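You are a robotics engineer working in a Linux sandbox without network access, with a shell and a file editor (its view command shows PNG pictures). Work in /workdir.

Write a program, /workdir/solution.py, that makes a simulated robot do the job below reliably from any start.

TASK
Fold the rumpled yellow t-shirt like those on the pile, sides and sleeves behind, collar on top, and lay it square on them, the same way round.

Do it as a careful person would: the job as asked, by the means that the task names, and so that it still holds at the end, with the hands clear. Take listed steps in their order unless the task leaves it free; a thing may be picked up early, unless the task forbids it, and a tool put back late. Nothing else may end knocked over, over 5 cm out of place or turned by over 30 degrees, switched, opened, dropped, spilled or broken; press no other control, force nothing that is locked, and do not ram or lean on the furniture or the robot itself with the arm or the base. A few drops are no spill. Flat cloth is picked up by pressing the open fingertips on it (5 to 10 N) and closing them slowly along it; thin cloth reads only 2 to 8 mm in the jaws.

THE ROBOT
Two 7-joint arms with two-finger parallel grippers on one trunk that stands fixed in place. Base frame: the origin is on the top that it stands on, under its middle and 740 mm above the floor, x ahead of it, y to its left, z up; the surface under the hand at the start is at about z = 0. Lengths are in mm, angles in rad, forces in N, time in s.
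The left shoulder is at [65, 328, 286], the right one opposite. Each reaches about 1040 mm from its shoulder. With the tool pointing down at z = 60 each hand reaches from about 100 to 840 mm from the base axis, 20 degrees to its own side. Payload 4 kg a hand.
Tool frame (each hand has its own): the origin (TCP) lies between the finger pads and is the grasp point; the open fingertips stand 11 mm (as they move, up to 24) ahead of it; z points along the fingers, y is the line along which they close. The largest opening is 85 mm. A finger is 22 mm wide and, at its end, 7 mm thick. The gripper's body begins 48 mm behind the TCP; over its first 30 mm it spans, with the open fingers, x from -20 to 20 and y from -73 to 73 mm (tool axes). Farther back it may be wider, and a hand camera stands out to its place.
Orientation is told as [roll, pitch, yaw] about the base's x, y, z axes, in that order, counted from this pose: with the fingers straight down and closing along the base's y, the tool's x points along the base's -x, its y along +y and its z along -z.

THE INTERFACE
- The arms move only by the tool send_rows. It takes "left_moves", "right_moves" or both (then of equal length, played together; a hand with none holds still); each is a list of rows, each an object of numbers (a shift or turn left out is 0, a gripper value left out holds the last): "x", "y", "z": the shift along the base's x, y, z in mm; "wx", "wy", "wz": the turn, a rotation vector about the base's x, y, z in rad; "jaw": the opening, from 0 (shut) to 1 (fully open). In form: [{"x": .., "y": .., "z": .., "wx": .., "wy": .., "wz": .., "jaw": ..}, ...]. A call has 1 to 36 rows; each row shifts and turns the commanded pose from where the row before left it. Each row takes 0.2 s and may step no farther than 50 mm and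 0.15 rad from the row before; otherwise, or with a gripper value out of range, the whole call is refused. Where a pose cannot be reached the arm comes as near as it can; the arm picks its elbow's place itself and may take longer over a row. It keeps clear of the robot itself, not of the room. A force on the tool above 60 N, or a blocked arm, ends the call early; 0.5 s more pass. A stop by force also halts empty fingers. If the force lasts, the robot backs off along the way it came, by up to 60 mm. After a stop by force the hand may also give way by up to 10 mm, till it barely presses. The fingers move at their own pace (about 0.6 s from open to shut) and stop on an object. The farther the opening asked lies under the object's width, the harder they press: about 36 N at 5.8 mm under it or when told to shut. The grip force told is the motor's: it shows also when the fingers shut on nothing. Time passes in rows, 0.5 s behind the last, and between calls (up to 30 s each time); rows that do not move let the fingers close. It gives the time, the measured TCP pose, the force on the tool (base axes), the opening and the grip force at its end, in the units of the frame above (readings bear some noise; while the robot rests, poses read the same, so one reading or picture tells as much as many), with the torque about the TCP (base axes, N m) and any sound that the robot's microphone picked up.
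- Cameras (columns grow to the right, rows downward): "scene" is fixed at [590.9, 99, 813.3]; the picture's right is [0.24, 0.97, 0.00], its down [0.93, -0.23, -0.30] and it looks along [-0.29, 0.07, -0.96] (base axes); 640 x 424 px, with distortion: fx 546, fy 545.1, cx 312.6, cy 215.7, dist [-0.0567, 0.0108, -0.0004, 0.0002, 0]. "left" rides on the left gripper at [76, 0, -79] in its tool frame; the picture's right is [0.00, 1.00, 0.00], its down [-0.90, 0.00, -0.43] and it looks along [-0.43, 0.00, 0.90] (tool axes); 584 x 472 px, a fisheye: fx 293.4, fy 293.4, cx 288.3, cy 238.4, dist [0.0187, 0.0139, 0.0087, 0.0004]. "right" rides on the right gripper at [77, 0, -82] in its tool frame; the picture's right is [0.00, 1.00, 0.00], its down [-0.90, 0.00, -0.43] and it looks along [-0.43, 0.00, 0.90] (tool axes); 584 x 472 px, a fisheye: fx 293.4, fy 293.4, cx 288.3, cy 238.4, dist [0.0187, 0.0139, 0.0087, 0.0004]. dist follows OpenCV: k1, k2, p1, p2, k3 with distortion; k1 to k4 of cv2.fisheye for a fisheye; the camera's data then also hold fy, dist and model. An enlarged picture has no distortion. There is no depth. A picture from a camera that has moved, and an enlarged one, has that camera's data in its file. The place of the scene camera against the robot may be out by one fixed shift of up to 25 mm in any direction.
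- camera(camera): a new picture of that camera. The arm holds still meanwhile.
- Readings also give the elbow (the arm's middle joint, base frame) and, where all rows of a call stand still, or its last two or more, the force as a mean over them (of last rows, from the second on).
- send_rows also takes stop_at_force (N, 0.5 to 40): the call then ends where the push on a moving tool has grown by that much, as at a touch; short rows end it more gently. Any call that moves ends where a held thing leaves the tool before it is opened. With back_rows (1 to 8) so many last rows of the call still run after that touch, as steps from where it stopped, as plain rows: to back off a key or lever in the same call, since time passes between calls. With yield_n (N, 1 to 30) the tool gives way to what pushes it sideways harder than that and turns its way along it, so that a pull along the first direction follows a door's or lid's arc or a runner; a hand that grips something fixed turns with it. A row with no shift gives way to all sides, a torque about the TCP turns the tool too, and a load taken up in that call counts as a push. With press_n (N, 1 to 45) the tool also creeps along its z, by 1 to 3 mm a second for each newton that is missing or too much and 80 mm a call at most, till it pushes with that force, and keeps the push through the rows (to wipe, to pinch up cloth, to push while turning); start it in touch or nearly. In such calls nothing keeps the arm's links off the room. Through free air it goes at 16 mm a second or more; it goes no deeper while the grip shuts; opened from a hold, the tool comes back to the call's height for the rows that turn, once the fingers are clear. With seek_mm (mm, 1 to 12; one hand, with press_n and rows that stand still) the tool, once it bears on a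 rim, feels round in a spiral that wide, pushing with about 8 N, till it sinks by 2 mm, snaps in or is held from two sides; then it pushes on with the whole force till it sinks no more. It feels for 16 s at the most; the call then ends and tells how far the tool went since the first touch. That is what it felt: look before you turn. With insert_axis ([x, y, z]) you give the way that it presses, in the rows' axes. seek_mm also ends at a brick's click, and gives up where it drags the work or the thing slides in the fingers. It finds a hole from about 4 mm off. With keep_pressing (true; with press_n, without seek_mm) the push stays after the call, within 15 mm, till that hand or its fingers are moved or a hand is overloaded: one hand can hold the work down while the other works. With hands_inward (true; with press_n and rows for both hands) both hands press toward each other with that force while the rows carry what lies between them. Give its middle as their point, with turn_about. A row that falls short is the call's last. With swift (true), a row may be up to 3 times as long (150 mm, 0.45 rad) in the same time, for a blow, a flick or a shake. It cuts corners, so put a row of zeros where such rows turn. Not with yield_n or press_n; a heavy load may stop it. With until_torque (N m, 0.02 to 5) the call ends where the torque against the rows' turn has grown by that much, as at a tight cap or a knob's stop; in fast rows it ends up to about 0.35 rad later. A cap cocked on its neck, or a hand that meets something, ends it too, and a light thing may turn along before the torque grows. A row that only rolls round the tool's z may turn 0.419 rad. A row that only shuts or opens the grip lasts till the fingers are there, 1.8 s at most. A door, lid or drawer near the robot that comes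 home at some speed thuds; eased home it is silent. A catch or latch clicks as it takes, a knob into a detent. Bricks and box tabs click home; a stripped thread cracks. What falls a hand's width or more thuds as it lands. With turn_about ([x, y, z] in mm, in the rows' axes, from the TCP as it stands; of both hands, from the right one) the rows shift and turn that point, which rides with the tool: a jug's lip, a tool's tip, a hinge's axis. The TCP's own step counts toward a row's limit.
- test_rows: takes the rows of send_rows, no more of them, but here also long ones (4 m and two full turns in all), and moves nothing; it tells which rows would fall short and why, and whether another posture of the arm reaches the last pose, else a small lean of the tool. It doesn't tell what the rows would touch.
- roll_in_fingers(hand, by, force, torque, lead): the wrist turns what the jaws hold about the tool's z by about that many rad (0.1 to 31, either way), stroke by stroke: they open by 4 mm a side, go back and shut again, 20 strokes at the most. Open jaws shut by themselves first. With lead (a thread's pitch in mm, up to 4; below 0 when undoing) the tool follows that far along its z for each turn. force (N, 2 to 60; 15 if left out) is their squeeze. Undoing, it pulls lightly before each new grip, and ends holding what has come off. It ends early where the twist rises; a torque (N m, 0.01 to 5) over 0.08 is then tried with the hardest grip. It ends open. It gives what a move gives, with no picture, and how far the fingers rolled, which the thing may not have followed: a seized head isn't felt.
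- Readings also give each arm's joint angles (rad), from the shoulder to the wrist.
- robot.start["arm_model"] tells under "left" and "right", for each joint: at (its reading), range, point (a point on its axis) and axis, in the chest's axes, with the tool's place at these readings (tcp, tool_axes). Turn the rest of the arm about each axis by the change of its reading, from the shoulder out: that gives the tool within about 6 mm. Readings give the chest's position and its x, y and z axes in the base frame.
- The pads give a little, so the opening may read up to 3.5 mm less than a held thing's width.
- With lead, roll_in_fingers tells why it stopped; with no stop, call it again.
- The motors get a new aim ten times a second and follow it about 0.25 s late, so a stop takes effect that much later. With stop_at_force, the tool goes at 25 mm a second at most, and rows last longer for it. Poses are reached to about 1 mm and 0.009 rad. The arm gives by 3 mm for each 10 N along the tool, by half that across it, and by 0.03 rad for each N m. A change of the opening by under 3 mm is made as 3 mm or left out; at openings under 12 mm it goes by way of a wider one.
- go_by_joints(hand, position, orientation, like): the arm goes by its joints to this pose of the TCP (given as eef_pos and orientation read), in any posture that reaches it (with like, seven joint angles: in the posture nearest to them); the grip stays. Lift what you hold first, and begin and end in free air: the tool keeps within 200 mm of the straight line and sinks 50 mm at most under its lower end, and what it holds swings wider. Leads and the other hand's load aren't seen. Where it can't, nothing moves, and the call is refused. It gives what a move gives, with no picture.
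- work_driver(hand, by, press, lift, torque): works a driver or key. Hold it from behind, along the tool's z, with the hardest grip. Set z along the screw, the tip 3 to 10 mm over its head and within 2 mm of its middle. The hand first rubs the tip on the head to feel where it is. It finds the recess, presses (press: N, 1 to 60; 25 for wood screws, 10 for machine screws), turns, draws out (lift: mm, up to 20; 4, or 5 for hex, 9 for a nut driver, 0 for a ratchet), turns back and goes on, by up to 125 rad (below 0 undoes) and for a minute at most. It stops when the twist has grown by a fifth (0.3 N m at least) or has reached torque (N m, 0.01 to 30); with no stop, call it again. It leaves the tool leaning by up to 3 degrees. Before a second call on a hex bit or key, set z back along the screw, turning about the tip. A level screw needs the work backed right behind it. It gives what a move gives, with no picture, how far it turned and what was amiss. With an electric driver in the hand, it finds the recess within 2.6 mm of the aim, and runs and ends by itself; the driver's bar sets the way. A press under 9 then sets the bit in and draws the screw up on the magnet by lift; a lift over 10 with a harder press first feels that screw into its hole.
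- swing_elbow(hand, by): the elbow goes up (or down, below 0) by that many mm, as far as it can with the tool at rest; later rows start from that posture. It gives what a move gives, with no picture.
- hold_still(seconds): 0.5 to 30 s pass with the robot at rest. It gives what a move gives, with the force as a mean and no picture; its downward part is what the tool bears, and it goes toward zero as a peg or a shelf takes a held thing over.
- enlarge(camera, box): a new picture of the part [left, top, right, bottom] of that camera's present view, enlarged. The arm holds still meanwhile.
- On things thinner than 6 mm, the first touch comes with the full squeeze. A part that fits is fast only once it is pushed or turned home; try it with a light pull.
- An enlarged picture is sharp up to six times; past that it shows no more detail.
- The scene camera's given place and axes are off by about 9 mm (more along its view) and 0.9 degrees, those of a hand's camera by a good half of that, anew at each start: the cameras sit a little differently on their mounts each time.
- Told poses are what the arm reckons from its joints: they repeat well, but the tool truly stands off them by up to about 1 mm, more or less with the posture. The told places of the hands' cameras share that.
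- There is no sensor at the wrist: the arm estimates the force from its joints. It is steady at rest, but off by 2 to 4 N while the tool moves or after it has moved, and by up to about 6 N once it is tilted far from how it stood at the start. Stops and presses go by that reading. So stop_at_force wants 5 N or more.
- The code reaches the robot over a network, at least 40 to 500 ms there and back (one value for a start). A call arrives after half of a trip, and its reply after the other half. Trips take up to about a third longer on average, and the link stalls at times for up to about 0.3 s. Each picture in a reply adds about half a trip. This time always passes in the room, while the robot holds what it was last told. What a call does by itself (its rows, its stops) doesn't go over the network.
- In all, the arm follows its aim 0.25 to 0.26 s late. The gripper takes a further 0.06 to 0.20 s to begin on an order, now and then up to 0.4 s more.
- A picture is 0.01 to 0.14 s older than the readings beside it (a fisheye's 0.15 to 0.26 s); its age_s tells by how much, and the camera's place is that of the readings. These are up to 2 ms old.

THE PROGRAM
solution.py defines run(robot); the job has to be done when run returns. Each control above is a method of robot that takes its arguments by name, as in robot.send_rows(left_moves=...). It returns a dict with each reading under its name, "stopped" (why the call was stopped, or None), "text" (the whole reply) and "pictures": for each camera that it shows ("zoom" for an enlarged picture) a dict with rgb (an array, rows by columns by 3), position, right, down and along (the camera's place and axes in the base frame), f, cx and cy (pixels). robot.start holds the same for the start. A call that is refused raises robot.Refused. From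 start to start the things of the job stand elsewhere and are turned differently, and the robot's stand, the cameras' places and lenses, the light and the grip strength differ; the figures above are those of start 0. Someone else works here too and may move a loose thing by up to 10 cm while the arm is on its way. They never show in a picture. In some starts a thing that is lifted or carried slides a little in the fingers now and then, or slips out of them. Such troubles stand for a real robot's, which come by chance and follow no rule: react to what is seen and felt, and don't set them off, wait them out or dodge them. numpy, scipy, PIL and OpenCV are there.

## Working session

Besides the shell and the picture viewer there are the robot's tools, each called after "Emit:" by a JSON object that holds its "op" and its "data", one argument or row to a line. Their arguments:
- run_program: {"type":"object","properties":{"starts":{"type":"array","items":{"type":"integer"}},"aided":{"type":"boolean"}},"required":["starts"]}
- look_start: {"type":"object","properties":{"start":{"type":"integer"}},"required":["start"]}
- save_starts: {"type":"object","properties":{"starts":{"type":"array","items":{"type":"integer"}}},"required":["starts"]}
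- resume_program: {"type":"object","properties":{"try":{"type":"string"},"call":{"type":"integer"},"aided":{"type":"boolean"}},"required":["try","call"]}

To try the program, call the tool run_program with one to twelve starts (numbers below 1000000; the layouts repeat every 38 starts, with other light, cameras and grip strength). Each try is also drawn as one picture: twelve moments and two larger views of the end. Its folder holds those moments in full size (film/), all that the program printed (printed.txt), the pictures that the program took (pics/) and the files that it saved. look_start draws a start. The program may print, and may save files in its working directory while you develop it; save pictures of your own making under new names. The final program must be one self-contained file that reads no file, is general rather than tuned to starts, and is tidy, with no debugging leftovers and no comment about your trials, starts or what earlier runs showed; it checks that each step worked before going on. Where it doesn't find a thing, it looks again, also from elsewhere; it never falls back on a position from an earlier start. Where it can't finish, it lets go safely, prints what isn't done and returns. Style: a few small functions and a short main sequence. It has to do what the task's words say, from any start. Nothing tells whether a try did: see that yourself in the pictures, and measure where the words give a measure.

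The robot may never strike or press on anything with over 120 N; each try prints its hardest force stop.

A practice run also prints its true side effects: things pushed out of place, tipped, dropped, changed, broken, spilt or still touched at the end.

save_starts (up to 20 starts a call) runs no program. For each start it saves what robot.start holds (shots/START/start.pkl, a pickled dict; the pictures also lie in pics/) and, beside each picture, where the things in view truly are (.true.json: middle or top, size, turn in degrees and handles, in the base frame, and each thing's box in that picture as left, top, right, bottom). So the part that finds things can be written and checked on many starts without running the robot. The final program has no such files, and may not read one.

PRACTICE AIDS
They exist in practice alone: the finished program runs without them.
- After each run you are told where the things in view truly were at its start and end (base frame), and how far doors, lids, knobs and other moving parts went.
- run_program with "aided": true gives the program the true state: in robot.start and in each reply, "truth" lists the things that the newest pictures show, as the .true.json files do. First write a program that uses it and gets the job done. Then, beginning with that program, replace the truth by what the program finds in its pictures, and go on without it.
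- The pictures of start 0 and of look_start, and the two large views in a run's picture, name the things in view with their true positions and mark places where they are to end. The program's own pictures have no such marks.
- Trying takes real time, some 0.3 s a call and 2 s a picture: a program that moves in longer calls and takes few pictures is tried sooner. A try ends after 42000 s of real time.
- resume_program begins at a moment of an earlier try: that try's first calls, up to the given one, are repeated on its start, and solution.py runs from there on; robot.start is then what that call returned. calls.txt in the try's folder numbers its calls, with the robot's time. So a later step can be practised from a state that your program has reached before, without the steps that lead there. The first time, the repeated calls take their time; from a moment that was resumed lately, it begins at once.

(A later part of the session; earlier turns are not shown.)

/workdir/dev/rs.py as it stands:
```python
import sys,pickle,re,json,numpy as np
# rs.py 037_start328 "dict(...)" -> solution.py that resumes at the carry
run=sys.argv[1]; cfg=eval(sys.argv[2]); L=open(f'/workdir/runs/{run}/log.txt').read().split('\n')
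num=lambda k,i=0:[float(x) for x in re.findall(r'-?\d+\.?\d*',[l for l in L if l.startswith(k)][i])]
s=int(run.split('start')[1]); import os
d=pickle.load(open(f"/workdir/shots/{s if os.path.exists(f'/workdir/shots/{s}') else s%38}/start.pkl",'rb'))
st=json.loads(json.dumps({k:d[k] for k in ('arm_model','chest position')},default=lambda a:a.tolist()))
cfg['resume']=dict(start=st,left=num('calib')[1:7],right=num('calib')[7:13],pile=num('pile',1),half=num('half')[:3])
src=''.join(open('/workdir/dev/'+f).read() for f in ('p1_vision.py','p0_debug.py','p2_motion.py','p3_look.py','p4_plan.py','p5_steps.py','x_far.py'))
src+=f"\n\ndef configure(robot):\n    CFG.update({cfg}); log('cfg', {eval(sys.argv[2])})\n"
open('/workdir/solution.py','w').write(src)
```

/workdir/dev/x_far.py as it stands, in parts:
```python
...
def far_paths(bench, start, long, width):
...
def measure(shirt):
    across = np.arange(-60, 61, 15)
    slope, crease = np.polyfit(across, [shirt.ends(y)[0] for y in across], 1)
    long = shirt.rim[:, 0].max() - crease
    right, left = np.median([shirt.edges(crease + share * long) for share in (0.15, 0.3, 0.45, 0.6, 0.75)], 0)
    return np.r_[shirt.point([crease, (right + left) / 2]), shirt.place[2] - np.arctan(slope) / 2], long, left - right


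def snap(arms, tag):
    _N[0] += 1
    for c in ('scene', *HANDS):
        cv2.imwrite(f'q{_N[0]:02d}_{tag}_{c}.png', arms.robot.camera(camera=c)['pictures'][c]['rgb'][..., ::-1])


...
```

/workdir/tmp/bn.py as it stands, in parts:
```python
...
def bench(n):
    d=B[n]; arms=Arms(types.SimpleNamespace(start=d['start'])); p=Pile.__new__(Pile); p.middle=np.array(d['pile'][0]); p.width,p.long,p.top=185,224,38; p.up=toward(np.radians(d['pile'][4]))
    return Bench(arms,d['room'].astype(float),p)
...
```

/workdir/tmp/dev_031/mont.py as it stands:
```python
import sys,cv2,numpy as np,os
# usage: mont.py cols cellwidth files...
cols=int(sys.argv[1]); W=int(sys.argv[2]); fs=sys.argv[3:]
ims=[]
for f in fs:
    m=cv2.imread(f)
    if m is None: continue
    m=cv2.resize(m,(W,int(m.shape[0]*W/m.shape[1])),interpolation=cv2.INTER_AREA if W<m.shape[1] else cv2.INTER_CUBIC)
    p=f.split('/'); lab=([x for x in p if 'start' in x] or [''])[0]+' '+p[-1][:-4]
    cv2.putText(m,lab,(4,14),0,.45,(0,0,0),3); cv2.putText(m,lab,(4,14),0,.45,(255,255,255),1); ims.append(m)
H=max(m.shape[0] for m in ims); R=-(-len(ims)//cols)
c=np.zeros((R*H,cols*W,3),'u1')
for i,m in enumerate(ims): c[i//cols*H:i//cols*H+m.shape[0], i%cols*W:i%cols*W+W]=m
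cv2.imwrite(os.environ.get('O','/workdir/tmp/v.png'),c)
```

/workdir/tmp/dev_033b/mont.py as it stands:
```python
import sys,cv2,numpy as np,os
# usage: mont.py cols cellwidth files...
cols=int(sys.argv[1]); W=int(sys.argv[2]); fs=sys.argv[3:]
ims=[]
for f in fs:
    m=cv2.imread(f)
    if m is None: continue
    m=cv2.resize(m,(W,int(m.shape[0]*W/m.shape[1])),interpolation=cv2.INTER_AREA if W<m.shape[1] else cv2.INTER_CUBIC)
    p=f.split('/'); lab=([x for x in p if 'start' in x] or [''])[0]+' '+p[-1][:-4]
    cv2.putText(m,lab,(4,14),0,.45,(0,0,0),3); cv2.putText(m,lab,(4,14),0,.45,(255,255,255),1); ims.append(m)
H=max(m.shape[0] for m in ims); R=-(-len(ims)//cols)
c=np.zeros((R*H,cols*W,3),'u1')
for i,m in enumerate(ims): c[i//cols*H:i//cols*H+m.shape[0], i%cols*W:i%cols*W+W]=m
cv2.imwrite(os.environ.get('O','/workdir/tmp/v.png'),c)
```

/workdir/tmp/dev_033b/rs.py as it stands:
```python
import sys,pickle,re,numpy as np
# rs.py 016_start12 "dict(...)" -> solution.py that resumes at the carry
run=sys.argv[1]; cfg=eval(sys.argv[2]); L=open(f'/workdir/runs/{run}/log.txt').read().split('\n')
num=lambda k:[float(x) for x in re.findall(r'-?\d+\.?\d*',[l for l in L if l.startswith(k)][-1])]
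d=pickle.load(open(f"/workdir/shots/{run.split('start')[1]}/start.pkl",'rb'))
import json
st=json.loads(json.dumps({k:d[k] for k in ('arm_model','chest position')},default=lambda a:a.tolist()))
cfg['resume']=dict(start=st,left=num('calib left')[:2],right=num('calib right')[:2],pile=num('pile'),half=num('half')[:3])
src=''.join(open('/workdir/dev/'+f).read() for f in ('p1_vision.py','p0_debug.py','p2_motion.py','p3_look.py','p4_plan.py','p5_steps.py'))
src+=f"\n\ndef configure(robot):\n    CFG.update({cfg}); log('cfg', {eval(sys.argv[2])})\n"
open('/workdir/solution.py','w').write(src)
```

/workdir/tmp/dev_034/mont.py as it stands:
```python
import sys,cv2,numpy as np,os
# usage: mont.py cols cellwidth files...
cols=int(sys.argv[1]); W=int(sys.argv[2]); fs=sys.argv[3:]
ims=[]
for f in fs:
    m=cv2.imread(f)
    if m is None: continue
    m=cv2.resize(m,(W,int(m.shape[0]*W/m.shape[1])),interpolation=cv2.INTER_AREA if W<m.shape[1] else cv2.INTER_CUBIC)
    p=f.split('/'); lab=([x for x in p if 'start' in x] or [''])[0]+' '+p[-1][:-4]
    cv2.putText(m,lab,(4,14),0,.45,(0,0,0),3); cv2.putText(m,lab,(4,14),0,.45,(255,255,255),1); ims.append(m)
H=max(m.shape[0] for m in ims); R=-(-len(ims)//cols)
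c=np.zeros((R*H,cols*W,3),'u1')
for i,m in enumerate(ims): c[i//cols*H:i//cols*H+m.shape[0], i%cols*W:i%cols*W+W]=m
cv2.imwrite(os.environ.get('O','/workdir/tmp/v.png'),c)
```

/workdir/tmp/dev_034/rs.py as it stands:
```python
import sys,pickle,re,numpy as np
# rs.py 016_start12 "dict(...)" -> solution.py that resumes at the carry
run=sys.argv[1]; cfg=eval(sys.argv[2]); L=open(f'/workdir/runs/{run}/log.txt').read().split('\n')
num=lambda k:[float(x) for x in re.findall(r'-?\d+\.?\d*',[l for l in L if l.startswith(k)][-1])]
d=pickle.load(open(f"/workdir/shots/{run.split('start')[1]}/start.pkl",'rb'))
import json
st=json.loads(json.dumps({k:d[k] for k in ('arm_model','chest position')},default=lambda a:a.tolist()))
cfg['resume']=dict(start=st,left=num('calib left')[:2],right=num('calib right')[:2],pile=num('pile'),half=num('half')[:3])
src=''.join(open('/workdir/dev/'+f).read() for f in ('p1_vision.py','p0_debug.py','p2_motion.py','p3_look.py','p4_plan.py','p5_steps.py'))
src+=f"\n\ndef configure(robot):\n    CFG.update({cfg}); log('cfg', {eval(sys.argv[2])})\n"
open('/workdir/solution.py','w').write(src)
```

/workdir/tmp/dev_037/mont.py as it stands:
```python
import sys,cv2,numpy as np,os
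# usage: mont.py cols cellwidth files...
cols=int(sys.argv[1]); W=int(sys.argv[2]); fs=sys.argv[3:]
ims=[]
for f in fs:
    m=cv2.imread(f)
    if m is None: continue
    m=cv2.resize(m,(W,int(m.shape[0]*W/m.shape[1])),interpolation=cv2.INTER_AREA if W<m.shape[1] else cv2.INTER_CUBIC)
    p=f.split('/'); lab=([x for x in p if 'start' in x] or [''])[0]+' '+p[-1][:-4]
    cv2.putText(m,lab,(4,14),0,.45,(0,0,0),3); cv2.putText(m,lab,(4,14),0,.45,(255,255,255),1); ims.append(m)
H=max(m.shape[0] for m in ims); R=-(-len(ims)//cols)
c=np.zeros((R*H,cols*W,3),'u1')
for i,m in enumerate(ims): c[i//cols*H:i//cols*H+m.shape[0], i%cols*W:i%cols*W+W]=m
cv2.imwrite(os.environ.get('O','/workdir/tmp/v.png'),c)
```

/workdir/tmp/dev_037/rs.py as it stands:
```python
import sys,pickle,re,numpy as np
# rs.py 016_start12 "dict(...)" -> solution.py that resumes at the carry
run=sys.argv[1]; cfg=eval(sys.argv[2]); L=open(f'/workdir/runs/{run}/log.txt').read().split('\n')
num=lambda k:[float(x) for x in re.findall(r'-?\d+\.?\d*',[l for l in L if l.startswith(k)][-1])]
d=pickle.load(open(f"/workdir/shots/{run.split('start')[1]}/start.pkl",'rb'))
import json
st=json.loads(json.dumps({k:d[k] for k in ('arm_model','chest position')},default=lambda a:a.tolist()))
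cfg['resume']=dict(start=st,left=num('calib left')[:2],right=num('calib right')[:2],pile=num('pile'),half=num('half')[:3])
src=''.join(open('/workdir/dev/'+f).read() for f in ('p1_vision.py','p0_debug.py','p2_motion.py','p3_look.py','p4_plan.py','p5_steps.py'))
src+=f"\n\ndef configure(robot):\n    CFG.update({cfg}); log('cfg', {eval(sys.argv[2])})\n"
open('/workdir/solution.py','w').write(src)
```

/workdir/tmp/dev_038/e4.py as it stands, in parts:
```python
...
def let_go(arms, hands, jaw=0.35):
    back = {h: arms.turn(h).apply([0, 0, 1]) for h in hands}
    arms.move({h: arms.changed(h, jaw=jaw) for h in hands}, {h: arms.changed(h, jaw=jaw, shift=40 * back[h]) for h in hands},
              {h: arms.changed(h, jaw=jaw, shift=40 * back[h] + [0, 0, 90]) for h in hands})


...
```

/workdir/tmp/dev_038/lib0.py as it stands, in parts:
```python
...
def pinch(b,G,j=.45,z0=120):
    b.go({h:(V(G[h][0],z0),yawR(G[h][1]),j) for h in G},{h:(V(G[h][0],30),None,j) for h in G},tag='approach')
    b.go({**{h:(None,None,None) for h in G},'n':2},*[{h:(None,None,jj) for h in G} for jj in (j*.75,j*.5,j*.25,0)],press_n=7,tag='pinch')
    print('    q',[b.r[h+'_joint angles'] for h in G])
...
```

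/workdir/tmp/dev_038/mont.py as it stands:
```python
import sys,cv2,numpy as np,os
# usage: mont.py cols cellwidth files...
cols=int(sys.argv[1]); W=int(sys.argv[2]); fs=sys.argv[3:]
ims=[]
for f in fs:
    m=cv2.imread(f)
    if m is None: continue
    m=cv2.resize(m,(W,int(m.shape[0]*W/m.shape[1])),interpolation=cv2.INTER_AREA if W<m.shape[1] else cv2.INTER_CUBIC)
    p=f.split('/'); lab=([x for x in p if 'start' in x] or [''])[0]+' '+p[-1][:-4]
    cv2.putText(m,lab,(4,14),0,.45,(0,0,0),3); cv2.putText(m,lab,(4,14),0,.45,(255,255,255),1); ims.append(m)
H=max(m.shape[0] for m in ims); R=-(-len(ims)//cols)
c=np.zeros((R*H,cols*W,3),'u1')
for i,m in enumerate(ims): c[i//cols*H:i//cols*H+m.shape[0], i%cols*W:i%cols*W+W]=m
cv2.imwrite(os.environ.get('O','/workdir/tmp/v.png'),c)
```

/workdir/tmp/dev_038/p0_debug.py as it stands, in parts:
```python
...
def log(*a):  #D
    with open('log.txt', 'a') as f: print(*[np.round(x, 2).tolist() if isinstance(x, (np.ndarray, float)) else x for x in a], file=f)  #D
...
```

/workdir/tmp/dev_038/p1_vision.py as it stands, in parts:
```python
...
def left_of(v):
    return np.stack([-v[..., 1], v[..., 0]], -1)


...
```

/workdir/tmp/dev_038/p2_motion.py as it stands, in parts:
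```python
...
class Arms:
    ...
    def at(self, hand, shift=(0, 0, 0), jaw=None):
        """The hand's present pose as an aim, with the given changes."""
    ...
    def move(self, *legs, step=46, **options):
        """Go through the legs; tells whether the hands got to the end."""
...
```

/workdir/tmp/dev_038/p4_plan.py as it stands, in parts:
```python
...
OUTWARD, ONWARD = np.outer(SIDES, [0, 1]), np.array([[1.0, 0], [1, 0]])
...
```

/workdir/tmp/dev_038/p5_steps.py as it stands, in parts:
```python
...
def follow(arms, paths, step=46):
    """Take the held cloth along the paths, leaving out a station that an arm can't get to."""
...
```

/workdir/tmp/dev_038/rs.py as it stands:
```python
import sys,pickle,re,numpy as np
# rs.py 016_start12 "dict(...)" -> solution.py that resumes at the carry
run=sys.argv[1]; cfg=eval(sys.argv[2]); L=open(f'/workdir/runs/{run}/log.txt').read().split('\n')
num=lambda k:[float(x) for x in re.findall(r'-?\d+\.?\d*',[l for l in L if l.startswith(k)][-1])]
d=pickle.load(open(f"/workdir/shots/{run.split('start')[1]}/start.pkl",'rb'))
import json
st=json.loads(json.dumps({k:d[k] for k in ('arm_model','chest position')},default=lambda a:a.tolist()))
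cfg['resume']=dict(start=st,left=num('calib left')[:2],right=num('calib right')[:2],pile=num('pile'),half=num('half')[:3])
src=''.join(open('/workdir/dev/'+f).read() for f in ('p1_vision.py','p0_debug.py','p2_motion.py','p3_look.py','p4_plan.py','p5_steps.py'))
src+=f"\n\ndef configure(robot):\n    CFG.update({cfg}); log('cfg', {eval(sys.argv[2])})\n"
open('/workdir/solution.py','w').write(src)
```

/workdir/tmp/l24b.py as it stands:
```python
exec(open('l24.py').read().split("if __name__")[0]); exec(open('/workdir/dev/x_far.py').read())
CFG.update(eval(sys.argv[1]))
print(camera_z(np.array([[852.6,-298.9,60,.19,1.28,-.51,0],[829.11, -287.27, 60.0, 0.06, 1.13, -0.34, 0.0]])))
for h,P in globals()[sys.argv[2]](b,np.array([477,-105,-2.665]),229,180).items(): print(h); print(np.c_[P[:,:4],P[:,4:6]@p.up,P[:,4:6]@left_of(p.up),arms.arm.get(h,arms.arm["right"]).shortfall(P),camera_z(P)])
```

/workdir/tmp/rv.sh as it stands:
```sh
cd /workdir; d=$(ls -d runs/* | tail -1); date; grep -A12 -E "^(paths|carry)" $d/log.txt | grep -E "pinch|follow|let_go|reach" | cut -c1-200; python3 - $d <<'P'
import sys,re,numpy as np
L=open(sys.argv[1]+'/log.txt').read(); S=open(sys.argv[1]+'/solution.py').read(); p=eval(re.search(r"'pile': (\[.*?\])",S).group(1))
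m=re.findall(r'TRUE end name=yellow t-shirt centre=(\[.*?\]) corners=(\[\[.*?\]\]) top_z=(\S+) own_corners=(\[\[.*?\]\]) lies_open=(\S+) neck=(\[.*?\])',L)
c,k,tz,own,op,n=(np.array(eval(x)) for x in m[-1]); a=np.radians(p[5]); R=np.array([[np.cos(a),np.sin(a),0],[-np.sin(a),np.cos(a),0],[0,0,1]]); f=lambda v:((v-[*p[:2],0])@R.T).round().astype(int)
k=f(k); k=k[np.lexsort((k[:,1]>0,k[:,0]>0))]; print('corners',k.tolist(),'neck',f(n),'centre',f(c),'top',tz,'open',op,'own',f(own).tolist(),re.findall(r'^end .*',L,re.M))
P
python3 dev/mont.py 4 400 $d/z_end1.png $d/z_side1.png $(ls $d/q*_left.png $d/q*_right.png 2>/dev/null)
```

View /workdir/tmp/v.png

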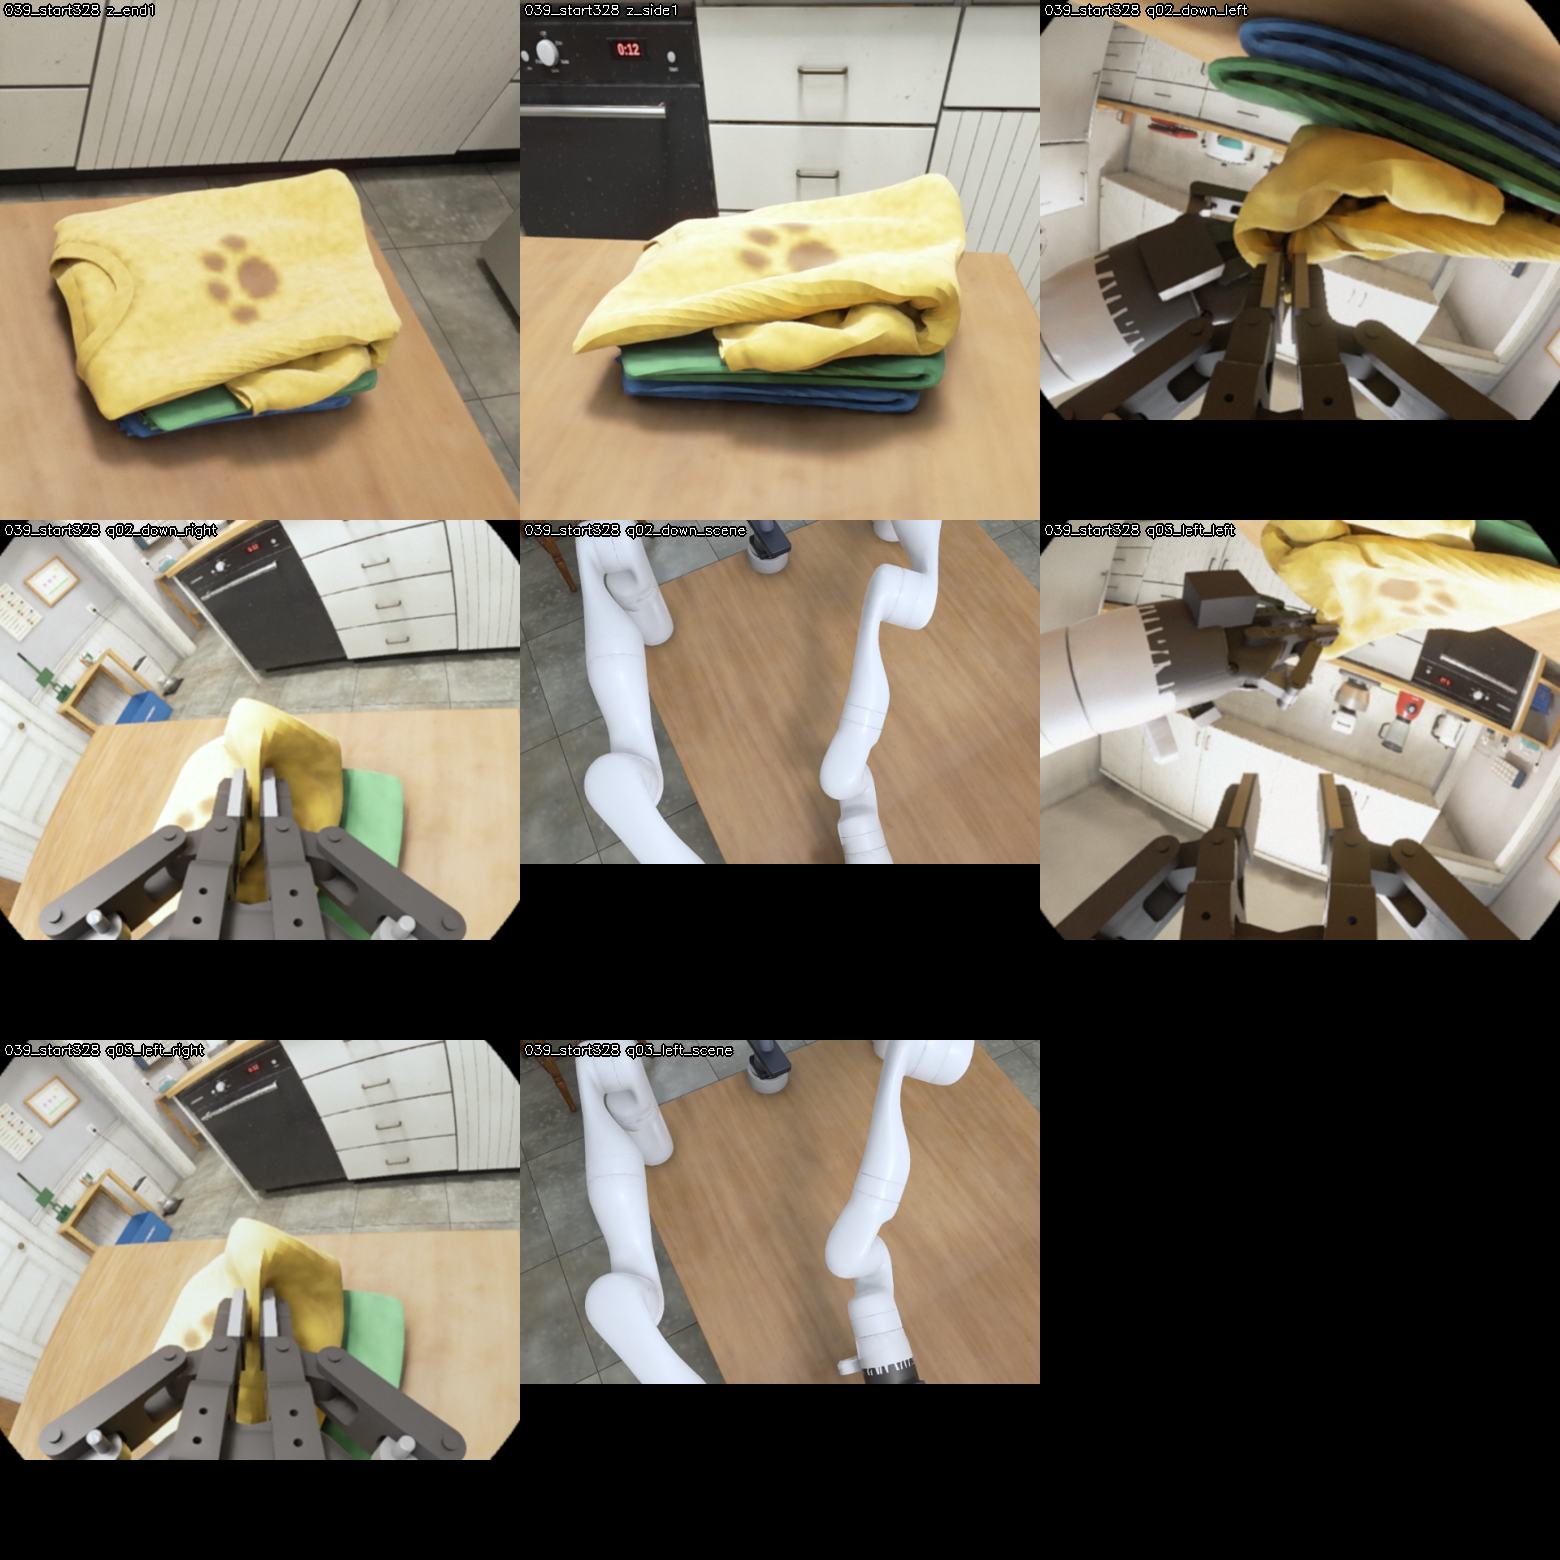

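```bash
cd /workdir/dev; cat >> x_far.py <<'P'


def far_b(bench, shirt):
    arms, pile = bench.arms, bench.pile
    far = left_of(pile.up) * np.sign(left_of(pile.up) @ pile.middle)
    paths = far_paths(bench, *measure(shirt)); log('paths', *[(h, p.round(2).tolist()) for h, p in paths.items()])
    rest = paths.pop('rest')
    pinch(bench, paths, ONWARD, jaw=0.5, thickness=3)
    follow(arms, paths, 30)
    let_go(arms, ['left'])
    follow(arms, {'right': rest}, 30); snap(arms, 'down')
    arms.move({'right': arms.at('right', jaw=0.33)}, {'right': arms.at('right', np.r_[CFG.get('out', 35) * far, 0], jaw=0.33)})
    let_go(arms, ['right'], np.r_[-50 * pile.up, CFG.get('rise', 4)])
P
python3 rs.py 037_start328 "dict(how='far_b', shift=32)"; cd ../tmp; python3 l24b.py "dict(shift=32)" far_paths; cat l24.py | head -40; grep -h "TRUE end name=yellow" ../runs/037_*/log.txt | grep -o "top_z=[0-9.]*"
```

```text
[16.92 33.28]
left
[[ 431.53  -47.45    8.84   -1.09   -0.44   -0.2  -123.84   65.11]
 [ 431.53  -47.45  268.     -1.05   -0.44   -0.2  -213.19  324.3 ]
 [ 578.79  -54.7   268.     -0.71   -0.19   -0.49 -156.78  322.53]
 [ 733.78  -68.67  268.     -0.34   -0.08   -1.01 -144.78  260.58]
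 [ 898.43  -86.    253.      0.04    0.02   -1.05   -5.19  238.24]
 [ 899.39 -107.98  221.      0.04   -0.01   -1.06   -3.73  205.03]
 [ 902.74 -184.71  176.2     0.04   -0.2    -1.18   -1.36  143.83]
 [ 904.94 -235.18  120.88    0.04   -0.43   -1.4     5.24   59.53]]
right
[[ 482.91 -146.97    8.84    2.05   -0.44   -0.2  -214.06  135.3 ]
 [ 482.91 -146.97  268.      2.05   -0.44   -0.2  -122.54  394.46]
 [ 663.37 -128.13  268.      2.43   -0.19   -0.49 -137.52  392.24]
 [ 839.53 -105.56  268.      2.81    0.25   -0.84 -128.68  379.7 ]
 [1010.32  -81.12  253.      3.19    0.81   -0.98   -0.06  339.39]
 [1011.28 -103.1   221.      3.19    0.78   -0.96   -0.2   310.23]
 [1014.63 -179.82  176.2     3.19    0.71   -0.94   -0.42  271.77]
 [1016.84 -230.3   120.88    3.19    0.66   -0.98   -3.39  218.56]]
rest
[[1014.63 -179.82  176.2     3.19    0.71   -0.94   -0.42  271.77]
 [1018.3  -263.94   84.      3.19    0.62   -1.     -1.64  182.89]
 [1019.53 -291.92   60.      3.19    0.6    -1.05   -3.12  158.42]]
import sys,pickle,numpy as np
exec(''.join(open('/workdir/dev/'+f).read() for f in ('p1_vision.py','p0_debug.py','p2_motion.py','p3_look.py','p4_plan.py','p5_steps.py')))
np.set_printoptions(suppress=True,linewidth=200,precision=2)
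import types
arms=Arms(types.SimpleNamespace(start=pickle.load(open('/workdir/shots/328/start.pkl','rb'))))
b=Bench.__new__(Bench); b.arms=arms; b.pile=arms.pile=p=Pile.__new__(Pile); p.middle=np.array([981.,-189]); p.width,p.long,p.top=185,224,36; p.up=toward(np.radians(92.5))
def rep(track):
    paths=easiest(arms,track); print('cost',awkward(arms,track))
    for h,P in paths.items(): print(h); print(np.c_[P[:,:4],P[:,4:6]@p.up,P[:,4:6]@left_of(p.up),arms.arm[h].shortfall(P)][[0,4,5,6,7,8]])
if __name__=='__main__':
    print(vars(arms.arm['left'])); rep(b.packet_track(np.array([472,-105,-2.6]),(229,180)))
top_z=75.0
top_z=77.0
top_z=84.0
top_z=78.0
top_z=78.0
top_z=78.0
top_z=80.0
top_z=88.0
top_z=77.0
top_z=90.0
top_z=79.0
top_z=75.0
top_z=75.0
```

Emit:
{"op": "resume_program", "data": {
  "try": "037_start328",
  "call": 98,
  "aided": true
}}

```text
start 328: the program ran to its end; ended at 347 s after 34 calls; force stops 0; side effects: none; picture: runs/041_start328/film.png
truly, at the start (base frame, mm): yellow t-shirt middle [602.0, -162.0, 32.0], its own corners (two of the hem, then the upper outer ends) [[569.0, -90.0, 1.0], [603.0, -155.0, 1.0], [528.0, -244.0, 1.0], [654.0, -83.0, 1.0]], the middle of its top edge [611.0, -248.0, 5.0], 21% lying open
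truly, at the end (base frame, mm): yellow t-shirt middle [1000.0, -210.0, 52.0], its own corners (two of the hem, then the upper outer ends) [[911.0, -167.0, 44.0], [1088.0, -179.0, 2.0], [1041.0, -175.0, 49.0], [980.0, -150.0, 49.0]], the middle of its top edge [991.0, -73.0, 42.0], 33% lying open
```

```bash
cd /workdir; bash tmp/rv.sh
```

```text
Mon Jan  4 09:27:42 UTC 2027
  pinch[3] t=285.3 r=54 l:[427, -40, 31] F[0, -1, 2] w42.4 q-0.7,1.8 r:[477, -140, 30] F[-2, 0, 3] w42.4 q-0.4,-2.6
  pinch[9] t=293.5 r=236 l:[427, -41, 30] F[-1, 0, 8] w6.5 q-0.7,1.8 r:[476, -138, 32] F[-4, 1, 7] w7.2 q-0.4,-2.6
  follow[36] t=302.6 r=388 l:[883, -201, 156] F[2, -1, 0] w4.0 q-0.2,1.1 r:[998, -215, 161] F[-4, 0, 2] w6.5 q-1.7,0.3
  follow[2] t=303.9 r=417 l:[883, -230, 117] F[3, 0, -1] w4.0 q-0.2,0.8 r:[999, -245, 127] F[-4, 0, 1] w6.5 q-1.7,0.4
  let_go[2] t=306.0 r=454 l:[845, -222, 125] F[1, -1, 0] w27.9 q-0.1,0.4 r:[1000, -245, 128] F[0, -1, 0] w6.5 q-1.7,0.4
  let_go[2] t=307.2 r=471 l:[845, -205, 214] F[0, 0, -2] w27.9 q-0.1,0.5 r:[1000, -245, 128] F[0, -1, 0] w6.5 q-1.7,0.4
  follow[4] t=309.0 r=499 l:[845, -206, 215] F[0, -1, 0] w27.9 q-0.1,0.5 r:[1002, -303, 70] F[-1, 1, 5] w6.5 q-1.8,0.6
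  let_go[3] t=314.5 r=585 l:[845, -206, 215] F[0, -1, 0] w27.9 q-0.1,0.5 r:[1035, -326, 65] F[-2, 0, 1] w28.3 q-2.3,1.4 right hand out of reach, approached as far as the arm can: row 3 (row 3: joint 4
  let_go[3] t=316.4 r=598 l:[845, -206, 214] F[0, -1, 0] w27.9 q-0.1,0.5 r:[1034, -339, 154] F[-1, -1, 1] w28.3 q-2.1,1.2
corners [[-126, -104, 53], [-126, 58, 52], [107, -108, 33], [96, 90, 42]] neck [115 -15  42] centre [-22 -17  52] top 84.0 open 0.33 own [[26, 70, 44], [4, -106, 2], [11, -60, 49], [39, 0, 49]] ['end [-90.78, 86.5] [-123.71, 111.67] loose 13.36 fill 0.82']
```

View /workdir/tmp/v.png

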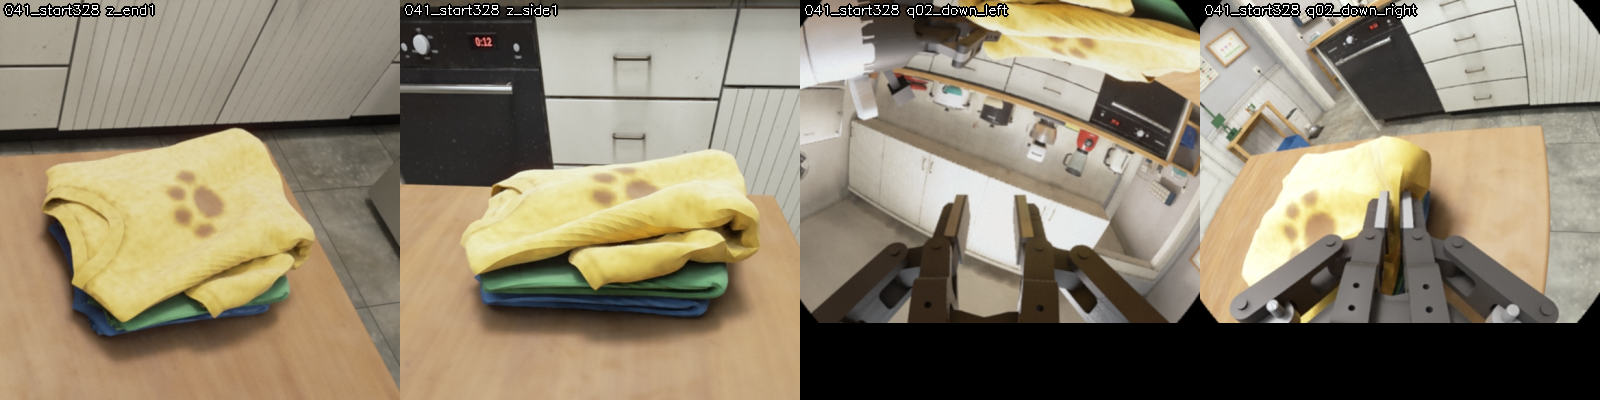

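```bash
cd /workdir/dev; python3 rs.py 037_start328 "dict(how='far_b', shift=28, short=18, out=25)"; cd ../tmp; python3 l24b.py "dict(shift=28,short=18)" far_paths; grep -h "TRUE end name=yellow" ../runs/039_start328/log.txt | tail -1
```

```text
[16.92 33.28]
left
[[ 431.53  -47.45    8.84   -1.09   -0.44   -0.2  -123.84   65.11]
 [ 431.53  -47.45  268.     -1.05   -0.44   -0.2  -213.19  324.3 ]
 [ 574.74  -53.54  268.     -0.71   -0.19   -0.49 -160.07  322.53]
 [ 725.67  -66.35  268.     -0.34   -0.07   -0.99 -145.24  263.63]
 [ 886.27  -82.53  253.      0.04    0.04   -1.01   -4.4   243.95]
 [ 887.23 -104.51  221.      0.04    0.01   -1.02   -3.66  210.74]
 [ 890.58 -181.24  176.2     0.04   -0.16   -1.12   -0.3   152.26]
 [ 893.51 -248.53  102.44    0.04   -0.45   -1.37    6.32   43.57]]
right
[[ 482.91 -146.97    8.84    2.05   -0.44   -0.2  -214.06  135.3 ]
 [ 482.91 -146.97  268.      2.05   -0.44   -0.2  -122.54  394.46]
 [ 659.31 -126.97  268.      2.43   -0.19   -0.49 -140.11  392.24]
 [ 831.42 -103.24  268.      2.81    0.25   -0.81 -128.25  380.57]
 [ 998.16  -77.65  253.      3.19    0.81   -0.93   -2.63  341.57]
 [ 999.12  -99.62  221.      3.19    0.78   -0.91   -2.83  312.24]
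 [1002.47 -176.35  176.2     3.19    0.71   -0.89   -2.99  273.49]
 [1005.41 -243.65  102.44    3.19    0.64   -0.92   -3.47  203.28]]
rest
[[1002.47 -176.35  176.2     3.19    0.71   -0.89   -2.99  273.49]
 [1006.14 -260.47   84.      3.19    0.63   -0.92   -1.92  185.66]
 [1007.36 -288.44   60.      3.19    0.6    -0.95   -1.18  162.48]]
   TRUE end name=yellow t-shirt centre=[991.0, -197.0, 54.0] corners=[[906.0, -289.0, 50.0], [1066.0, -308.0, 58.0], [1092.0, -79.0, 24.0], [896.0, -66.0, 35.0]] top_z=87.0 own_corners=[[915.0, -152.0, 48.0], [1091.0, -171.0, 39.0], [1038.0, -170.0, 51.0], [975.0, -141.0, 50.0]] lies_open=0.33 neck=[1004.0, -66.0, 28.0]
```

Emit:
{"op": "resume_program", "data": {
  "try": "037_start328",
  "call": 98,
  "aided": true
}}

```text
start 328: the program ran to its end; ended at 342 s after 34 calls; force stops 0; side effects: none; picture: runs/042_start328/film.png
truly, at the start (base frame, mm): yellow t-shirt middle [602.0, -162.0, 32.0], its own corners (two of the hem, then the upper outer ends) [[569.0, -90.0, 1.0], [603.0, -155.0, 1.0], [528.0, -244.0, 1.0], [654.0, -83.0, 1.0]], the middle of its top edge [611.0, -248.0, 5.0], 21% lying open
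truly, at the end (base frame, mm): yellow t-shirt middle [984.0, -209.0, 55.0], its own corners (two of the hem, then the upper outer ends) [[891.0, -159.0, 46.0], [1062.0, -170.0, 51.0], [1028.0, -175.0, 50.0], [973.0, -155.0, 49.0]], the middle of its top edge [976.0, -72.0, 41.0], 33% lying open
```

```bash
cd /workdir; bash tmp/rv.sh
```

```text
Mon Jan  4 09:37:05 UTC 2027
  pinch[3] t=285.0 r=53 l:[427, -39, 30] F[-1, -2, 2] w42.4 q-0.7,1.8 r:[476, -139, 31] F[-2, 1, 3] w42.4 q-0.4,-2.6
  pinch[9] t=289.1 r=122 l:[427, -43, 29] F[-1, -1, 8] w5.1 q-0.7,1.8 r:[476, -138, 31] F[-2, 1, 7] w7.2 q-0.4,-2.6
  follow[36] t=297.8 r=283 l:[872, -210, 142] F[1, -1, 0] w4.0 q-0.2,1.0 r:[987, -224, 148] F[-3, -1, 1] w6.5 q-1.6,0.3
  follow[2] t=299.2 r=310 l:[873, -238, 106] F[3, 0, 1] w4.0 q-0.1,0.7 r:[988, -254, 114] F[-3, 1, 2] w6.5 q-1.6,0.4
  let_go[2] t=301.0 r=345 l:[835, -228, 112] F[0, 0, 0] w27.9 q-0.1,0.4 r:[989, -254, 115] F[0, 0, 0] w6.5 q-1.6,0.4
  let_go[2] t=302.2 r=365 l:[834, -212, 199] F[0, 0, -1] w27.9 q-0.1,0.4 r:[989, -254, 115] F[0, 0, 0] w6.5 q-1.6,0.4
  follow[3] t=303.7 r=391 l:[834, -213, 201] F[-1, -1, 1] w27.9 q-0.1,0.4 r:[991, -301, 71] F[0, 1, 2] w6.5 q-1.7,0.5
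  let_go[3] t=308.4 r=464 l:[834, -213, 201] F[0, -1, 2] w27.9 q-0.1,0.4 r:[1016, -347, 66] F[-1, -1, 2] w28.3 q-2.2,1.3
  let_go[2] t=310.4 r=474 l:[834, -213, 201] F[0, -2, 2] w27.9 q-0.1,0.4 r:[1016, -362, 154] F[-2, 0, 2] w28.3 q-2.0,0.9
corners [[-122, -87, 55], [-115, 77, 44], [106, -96, 45], [98, 107, 42]] neck [117   0  41] centre [-20  -1  55] top 80.0 open 0.33 own [[35, 89, 46], [14, -81, 51], [11, -47, 50], [34, 7, 49]] ['end [-95.37, 102.88] [-131.42, 110.8] loose 11.03 fill 0.84']
```

View /workdir/tmp/v.png

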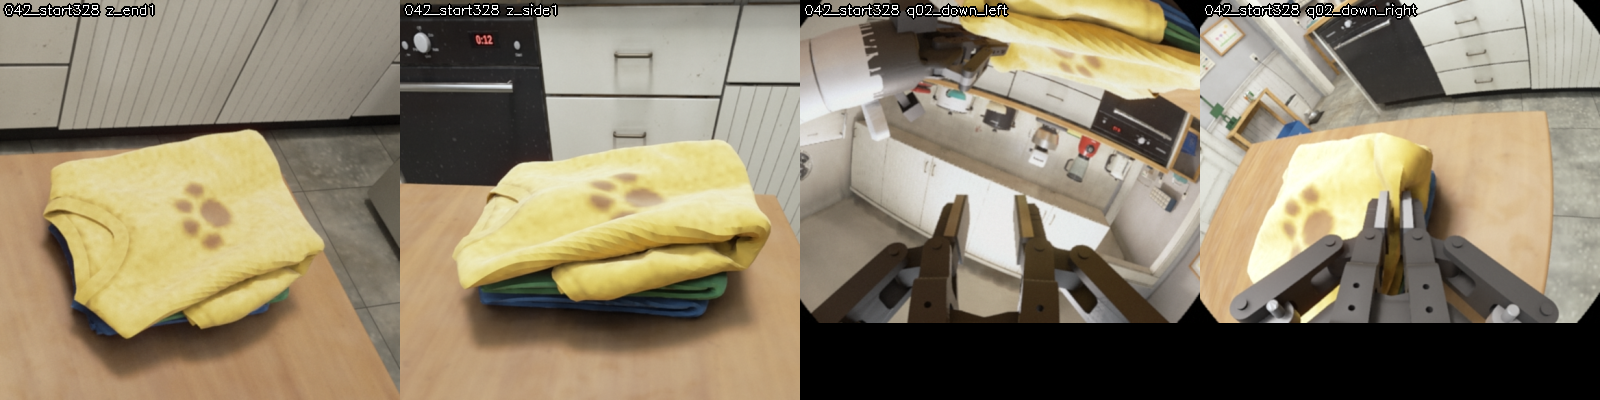

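```bash
cd /workdir/tmp; cat benches.py; cat ends.py; cat ../dev/final.py ../dev/mk.py ../dev/ed.py; grep -n "#D" ../dev/p5_steps.py ../dev/p4_plan.py ../dev/p2_motion.py | cut -c1-220
```

```text
from cal import *
import pickle
log=lambda *a:0
B={}
for run in ['033_start56','033_start2','033_start43','033_start58','033_start75','031_start49','033_start1','033_start52','033_start63','031_start38','033_start24','030_start51','031_start50']:
    n=int(run[9:])%38; st=pickle.load(open(f'/workdir/shots/{n}/start.pkl','rb')); st.pop('pictures')
    P=load(run); k=next(i for i in range(len(P)) if P[i]['hand']==P[i+1]['hand']=='left'); ps=[full(p) for p in P[k:k+12]]; E=camera_errors(ps)
    room=table_room([corrected(p,E[p['hand']]) for p in ps[4:]],np.array([[0,0],[60,330],[60,-330]]))
    old=re.findall(r'^pile (\[.*?\]) (\S+) (\S+) (\S+) (\S+)',open(f'/workdir/runs/{run}/log.txt').read(),re.M)[0]
    B[n]=dict(start=st,room=room.astype('f2'),pile=[eval(x) for x in old])
pickle.dump(B,open('benches.pkl','wb'))
import sys,re,json,glob,numpy as np,pickle
# ends.py RUN : true end state in the pile's frame
run=sys.argv[1]
PY={}
for d in sorted(glob.glob(f'/workdir/runs/{run}_start*'),key=lambda d:int(d.split('start')[1])):
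    L=open(d+'/log.txt').read(); s=int(d.split('start')[1])
    m=re.findall(r'TRUE end name=yellow t-shirt centre=(\[.*?\]) corners=(\[\[.*?\]\]) top_z=(\S+) own_corners=.*? lies_open=(\S+) neck=(\[.*?\])',L)
    cfg=re.findall(r'^cfg (.*)',L,re.M)
    if not m: print(s,'no end',re.findall(r'^(?:TROUBLE|CRASH).*',L,re.M)); continue
    c,k,tz,op,n=(np.array(eval(x)) for x in m[-1])
    p=re.findall(r'^pile (\[.*?\]) \S+ \S+ (\S+) (\S+)',L,re.M)[-1]; mid=np.array(eval(p[0])); a=np.radians(float(p[2]))
    R=np.array([[np.cos(a),np.sin(a)],[-np.sin(a),np.cos(a)]])
    k2=(k[:,:2]-mid)@R.T; k2=k2[np.lexsort((k2[:,1]>0,k2[:,0]>0))]
    print(s,cfg[-1] if cfg else '','fold',k2[:2].round().astype(int).tolist(),'collar',k2[2:].round().astype(int).tolist(),'neck',((n[:2]-mid)@R.T).round(),'z',c[2],'top',tz,'open',op,'| seen',re.findall(r'^end (.*)',L,re.M)[-1])
import re
src=''.join(open('/workdir/dev/'+f).read() for f in ('p1_vision.py','p2_motion.py','p3_look.py','p4_plan.py','p5_steps.py'))
src=''.join(l for l in src.splitlines(True) if not l.rstrip().endswith('#D'))
src=src.replace("""        reply = self.robot.camera(camera=hand)
        pic = corrected(reply['pictures'][hand],""","""        pic = corrected(self.robot.camera(camera=hand)['pictures'][hand],""")
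src=re.sub(r'\n\n\n(    \S)',r'\n\n\1',src); src=re.sub(r'\n{4,}','\n\n\n',src)
assert not re.search(r'CFG|\blog\(\'|truth|\bshow\(',src)
open('/workdir/solution.py','w').write(src); compile(src,'s','exec'); print(src.count('\n'),'lines, longest',max(map(len,src.splitlines())))
import sys,pickle
# mk.py "{start: cfg, ...}"  -> solution.py with a debug lookup of settings by start
cfg=eval(sys.argv[1]) if len(sys.argv)>1 else {}
keys={}; common=eval(sys.argv[2]) if len(sys.argv)>2 else {}
for s,c in cfg.items():
    d=pickle.load(open(f'/workdir/shots/{s}/start.pkl','rb'))
    keys[round(float(d['pictures']['scene']['position'][0]*7+d['pictures']['scene']['position'][1]))]=c
assert len(keys)==len(cfg)
src=''.join(open('/workdir/dev/'+f).read() for f in ('p1_vision.py','p0_debug.py','p2_motion.py','p3_look.py','p4_plan.py','p5_steps.py'))
src+=f"\n\ndef configure(robot):\n    p=robot.start['pictures']['scene']['position']\n    CFG.update({common}); CFG.update({keys}.get(round(float(p[0]*7+p[1])),{{}})); log('cfg', CFG); globals().update({{k:v for k,v in CFG.items() if k.isupper()}})\n"
open('/workdir/solution.py','w').write(src)
def sub(f,a,b,new):
    s=open(f).read(); i=s.index(a); j=s.index(b,i) if b else len(s); open(f,'w').write(s[:i]+new+s[j:])
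def rep(f,a,b):
    s=open(f).read(); assert s.count(a)==1,(f,a,s.count(a)); open(f,'w').write(s.replace(a,b))
../dev/p5_steps.py:68:    log('track', __import__('inspect').stack()[1].function, float(awkward(bench.arms, track)), *[f'{h}: {np.round(p[0], 2).tolist()} -> {np.round(p[-1], 2).tolist()}' for h, p in paths.items()])  #D
../dev/p5_steps.py:70:    if CFG.get('probe') and step == 30: return probed(bench, paths, stroke)  #D
../dev/p5_steps.py:125:    log('tips', grips, outs, *paths)  #D
../dev/p5_steps.py:135:    if (h := CFG.pop('slip', None)): arms.move({h: arms.at(h, jaw=0.5)}); check_hold(arms, HANDS)  #D
../dev/p5_steps.py:152:    log('way', way, turn_over, float(arms.span()))  #D
../dev/p5_steps.py:169:    log('takeoff', float(awkward(bench.arms, best)), float(awkward(bench.arms, best[1:])))  #D
../dev/p5_steps.py:183:    log('hemcost', float(awkward(arms, track)))  #D
../dev/p5_steps.py:218:            if attempt == CFG.get('scramble'): open_out(bench, shirt, *far_corners(bench, shirt, True)); continue  #D
../dev/p5_steps.py:230:            log('TROUBLE', why)  #D
../dev/p5_steps.py:279:        log('side', side, grips, ends)  #D
../dev/p5_steps.py:283:            log('TROUBLE', why)  #D
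../dev/p5_steps.py:287:        log('edges', [shirt.edges(v).round().tolist() for v in (15, 60, 120, 200, 270, 330, 380)], shirt.ends(0), shirt.rim[:, 1].min(), shirt.rim[:, 1].max())  #D
../dev/p5_steps.py:296:        log('neck', neck)  #D
../dev/p5_steps.py:303:    log('flat', shirt.place * [1, 1, 57.3], shirt.edges(120), shirt.ends(0), shirt.rim[:, 0].max())  #D
../dev/p5_steps.py:323:    log('half', shirt.place * [1, 1, 57.3], grips, ends, float(pull))  #D
../dev/p5_steps.py:332:    log('packet', shirt.place * [1, 1, 57.3], shirt.rim.min(0), shirt.rim.max(0), edges.T.round())  #D
../dev/p5_steps.py:335:    log('packet', shirt.place * [1, 1, 57.3], shirt.rim.min(0), shirt.rim.max(0), [shirt.ends(v).round().tolist() for v in (-70, 0, 70)])  #D
../dev/p5_steps.py:352:    log('carry', float(awkward(bench.arms, track[1:])), float(slope), long, left - right)  #D
../dev/p5_steps.py:375:    log('end', sides, ends, 'loose', float(sticking_out(bench, shirt)), 'fill', float(fill)); truth('end', bench.arms.seen)  #D
../dev/p5_steps.py:376:    end_pictures(bench.arms, pile)  #D
../dev/p5_steps.py:395:        log('MISSED')  #D
../dev/p5_steps.py:427:    show_bench(bench, pics)  #D
../dev/p5_steps.py:432:    configure(robot)  #D
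../dev/p5_steps.py:433:    if 'resume' in CFG: return resumed(robot)  #D
../dev/p5_steps.py:445:            log('TROUBLE', why)  #D
../dev/p5_steps.py:452:        except Exception:  #D
../dev/p5_steps.py:453:            return log('CRASH', __import__('traceback').format_exc())  #D
../dev/p4_plan.py:71:        log('place', places[np.argmin(total)] * [1, 1, 57.3], 'room', float(room(places)[np.argmin(total)]), 'total', float(total.min()))  #D
../dev/p2_motion.py:156:            self.note(len(rows[next(iter(rows))][first:first + 36]))  #D
../dev/p2_motion.py:161:    def note(self, n=0):  #D
../dev/p2_motion.py:162:        import inspect; r = self.now  #D
../dev/p2_motion.py:163:        extra = [l[:230] for l in r['text'].split('\n') if not l.startswith(('left_', 'right_', 'chest', 'time', 'left joints', 'right joints'))]  #D
../dev/p2_motion.py:164:        log(f"  {inspect.stack()[2].function}[{n}] t={r['time']} r={_time.time() - _T0:.0f}", *[f"{h[0]}:{np.round(r[h + '_eef_pos']).astype(int).tolist()} F{np.round(r[h + '_wrist_force']).astype
../dev/p2_motion.py:199:        self.seen = reply  #D
```

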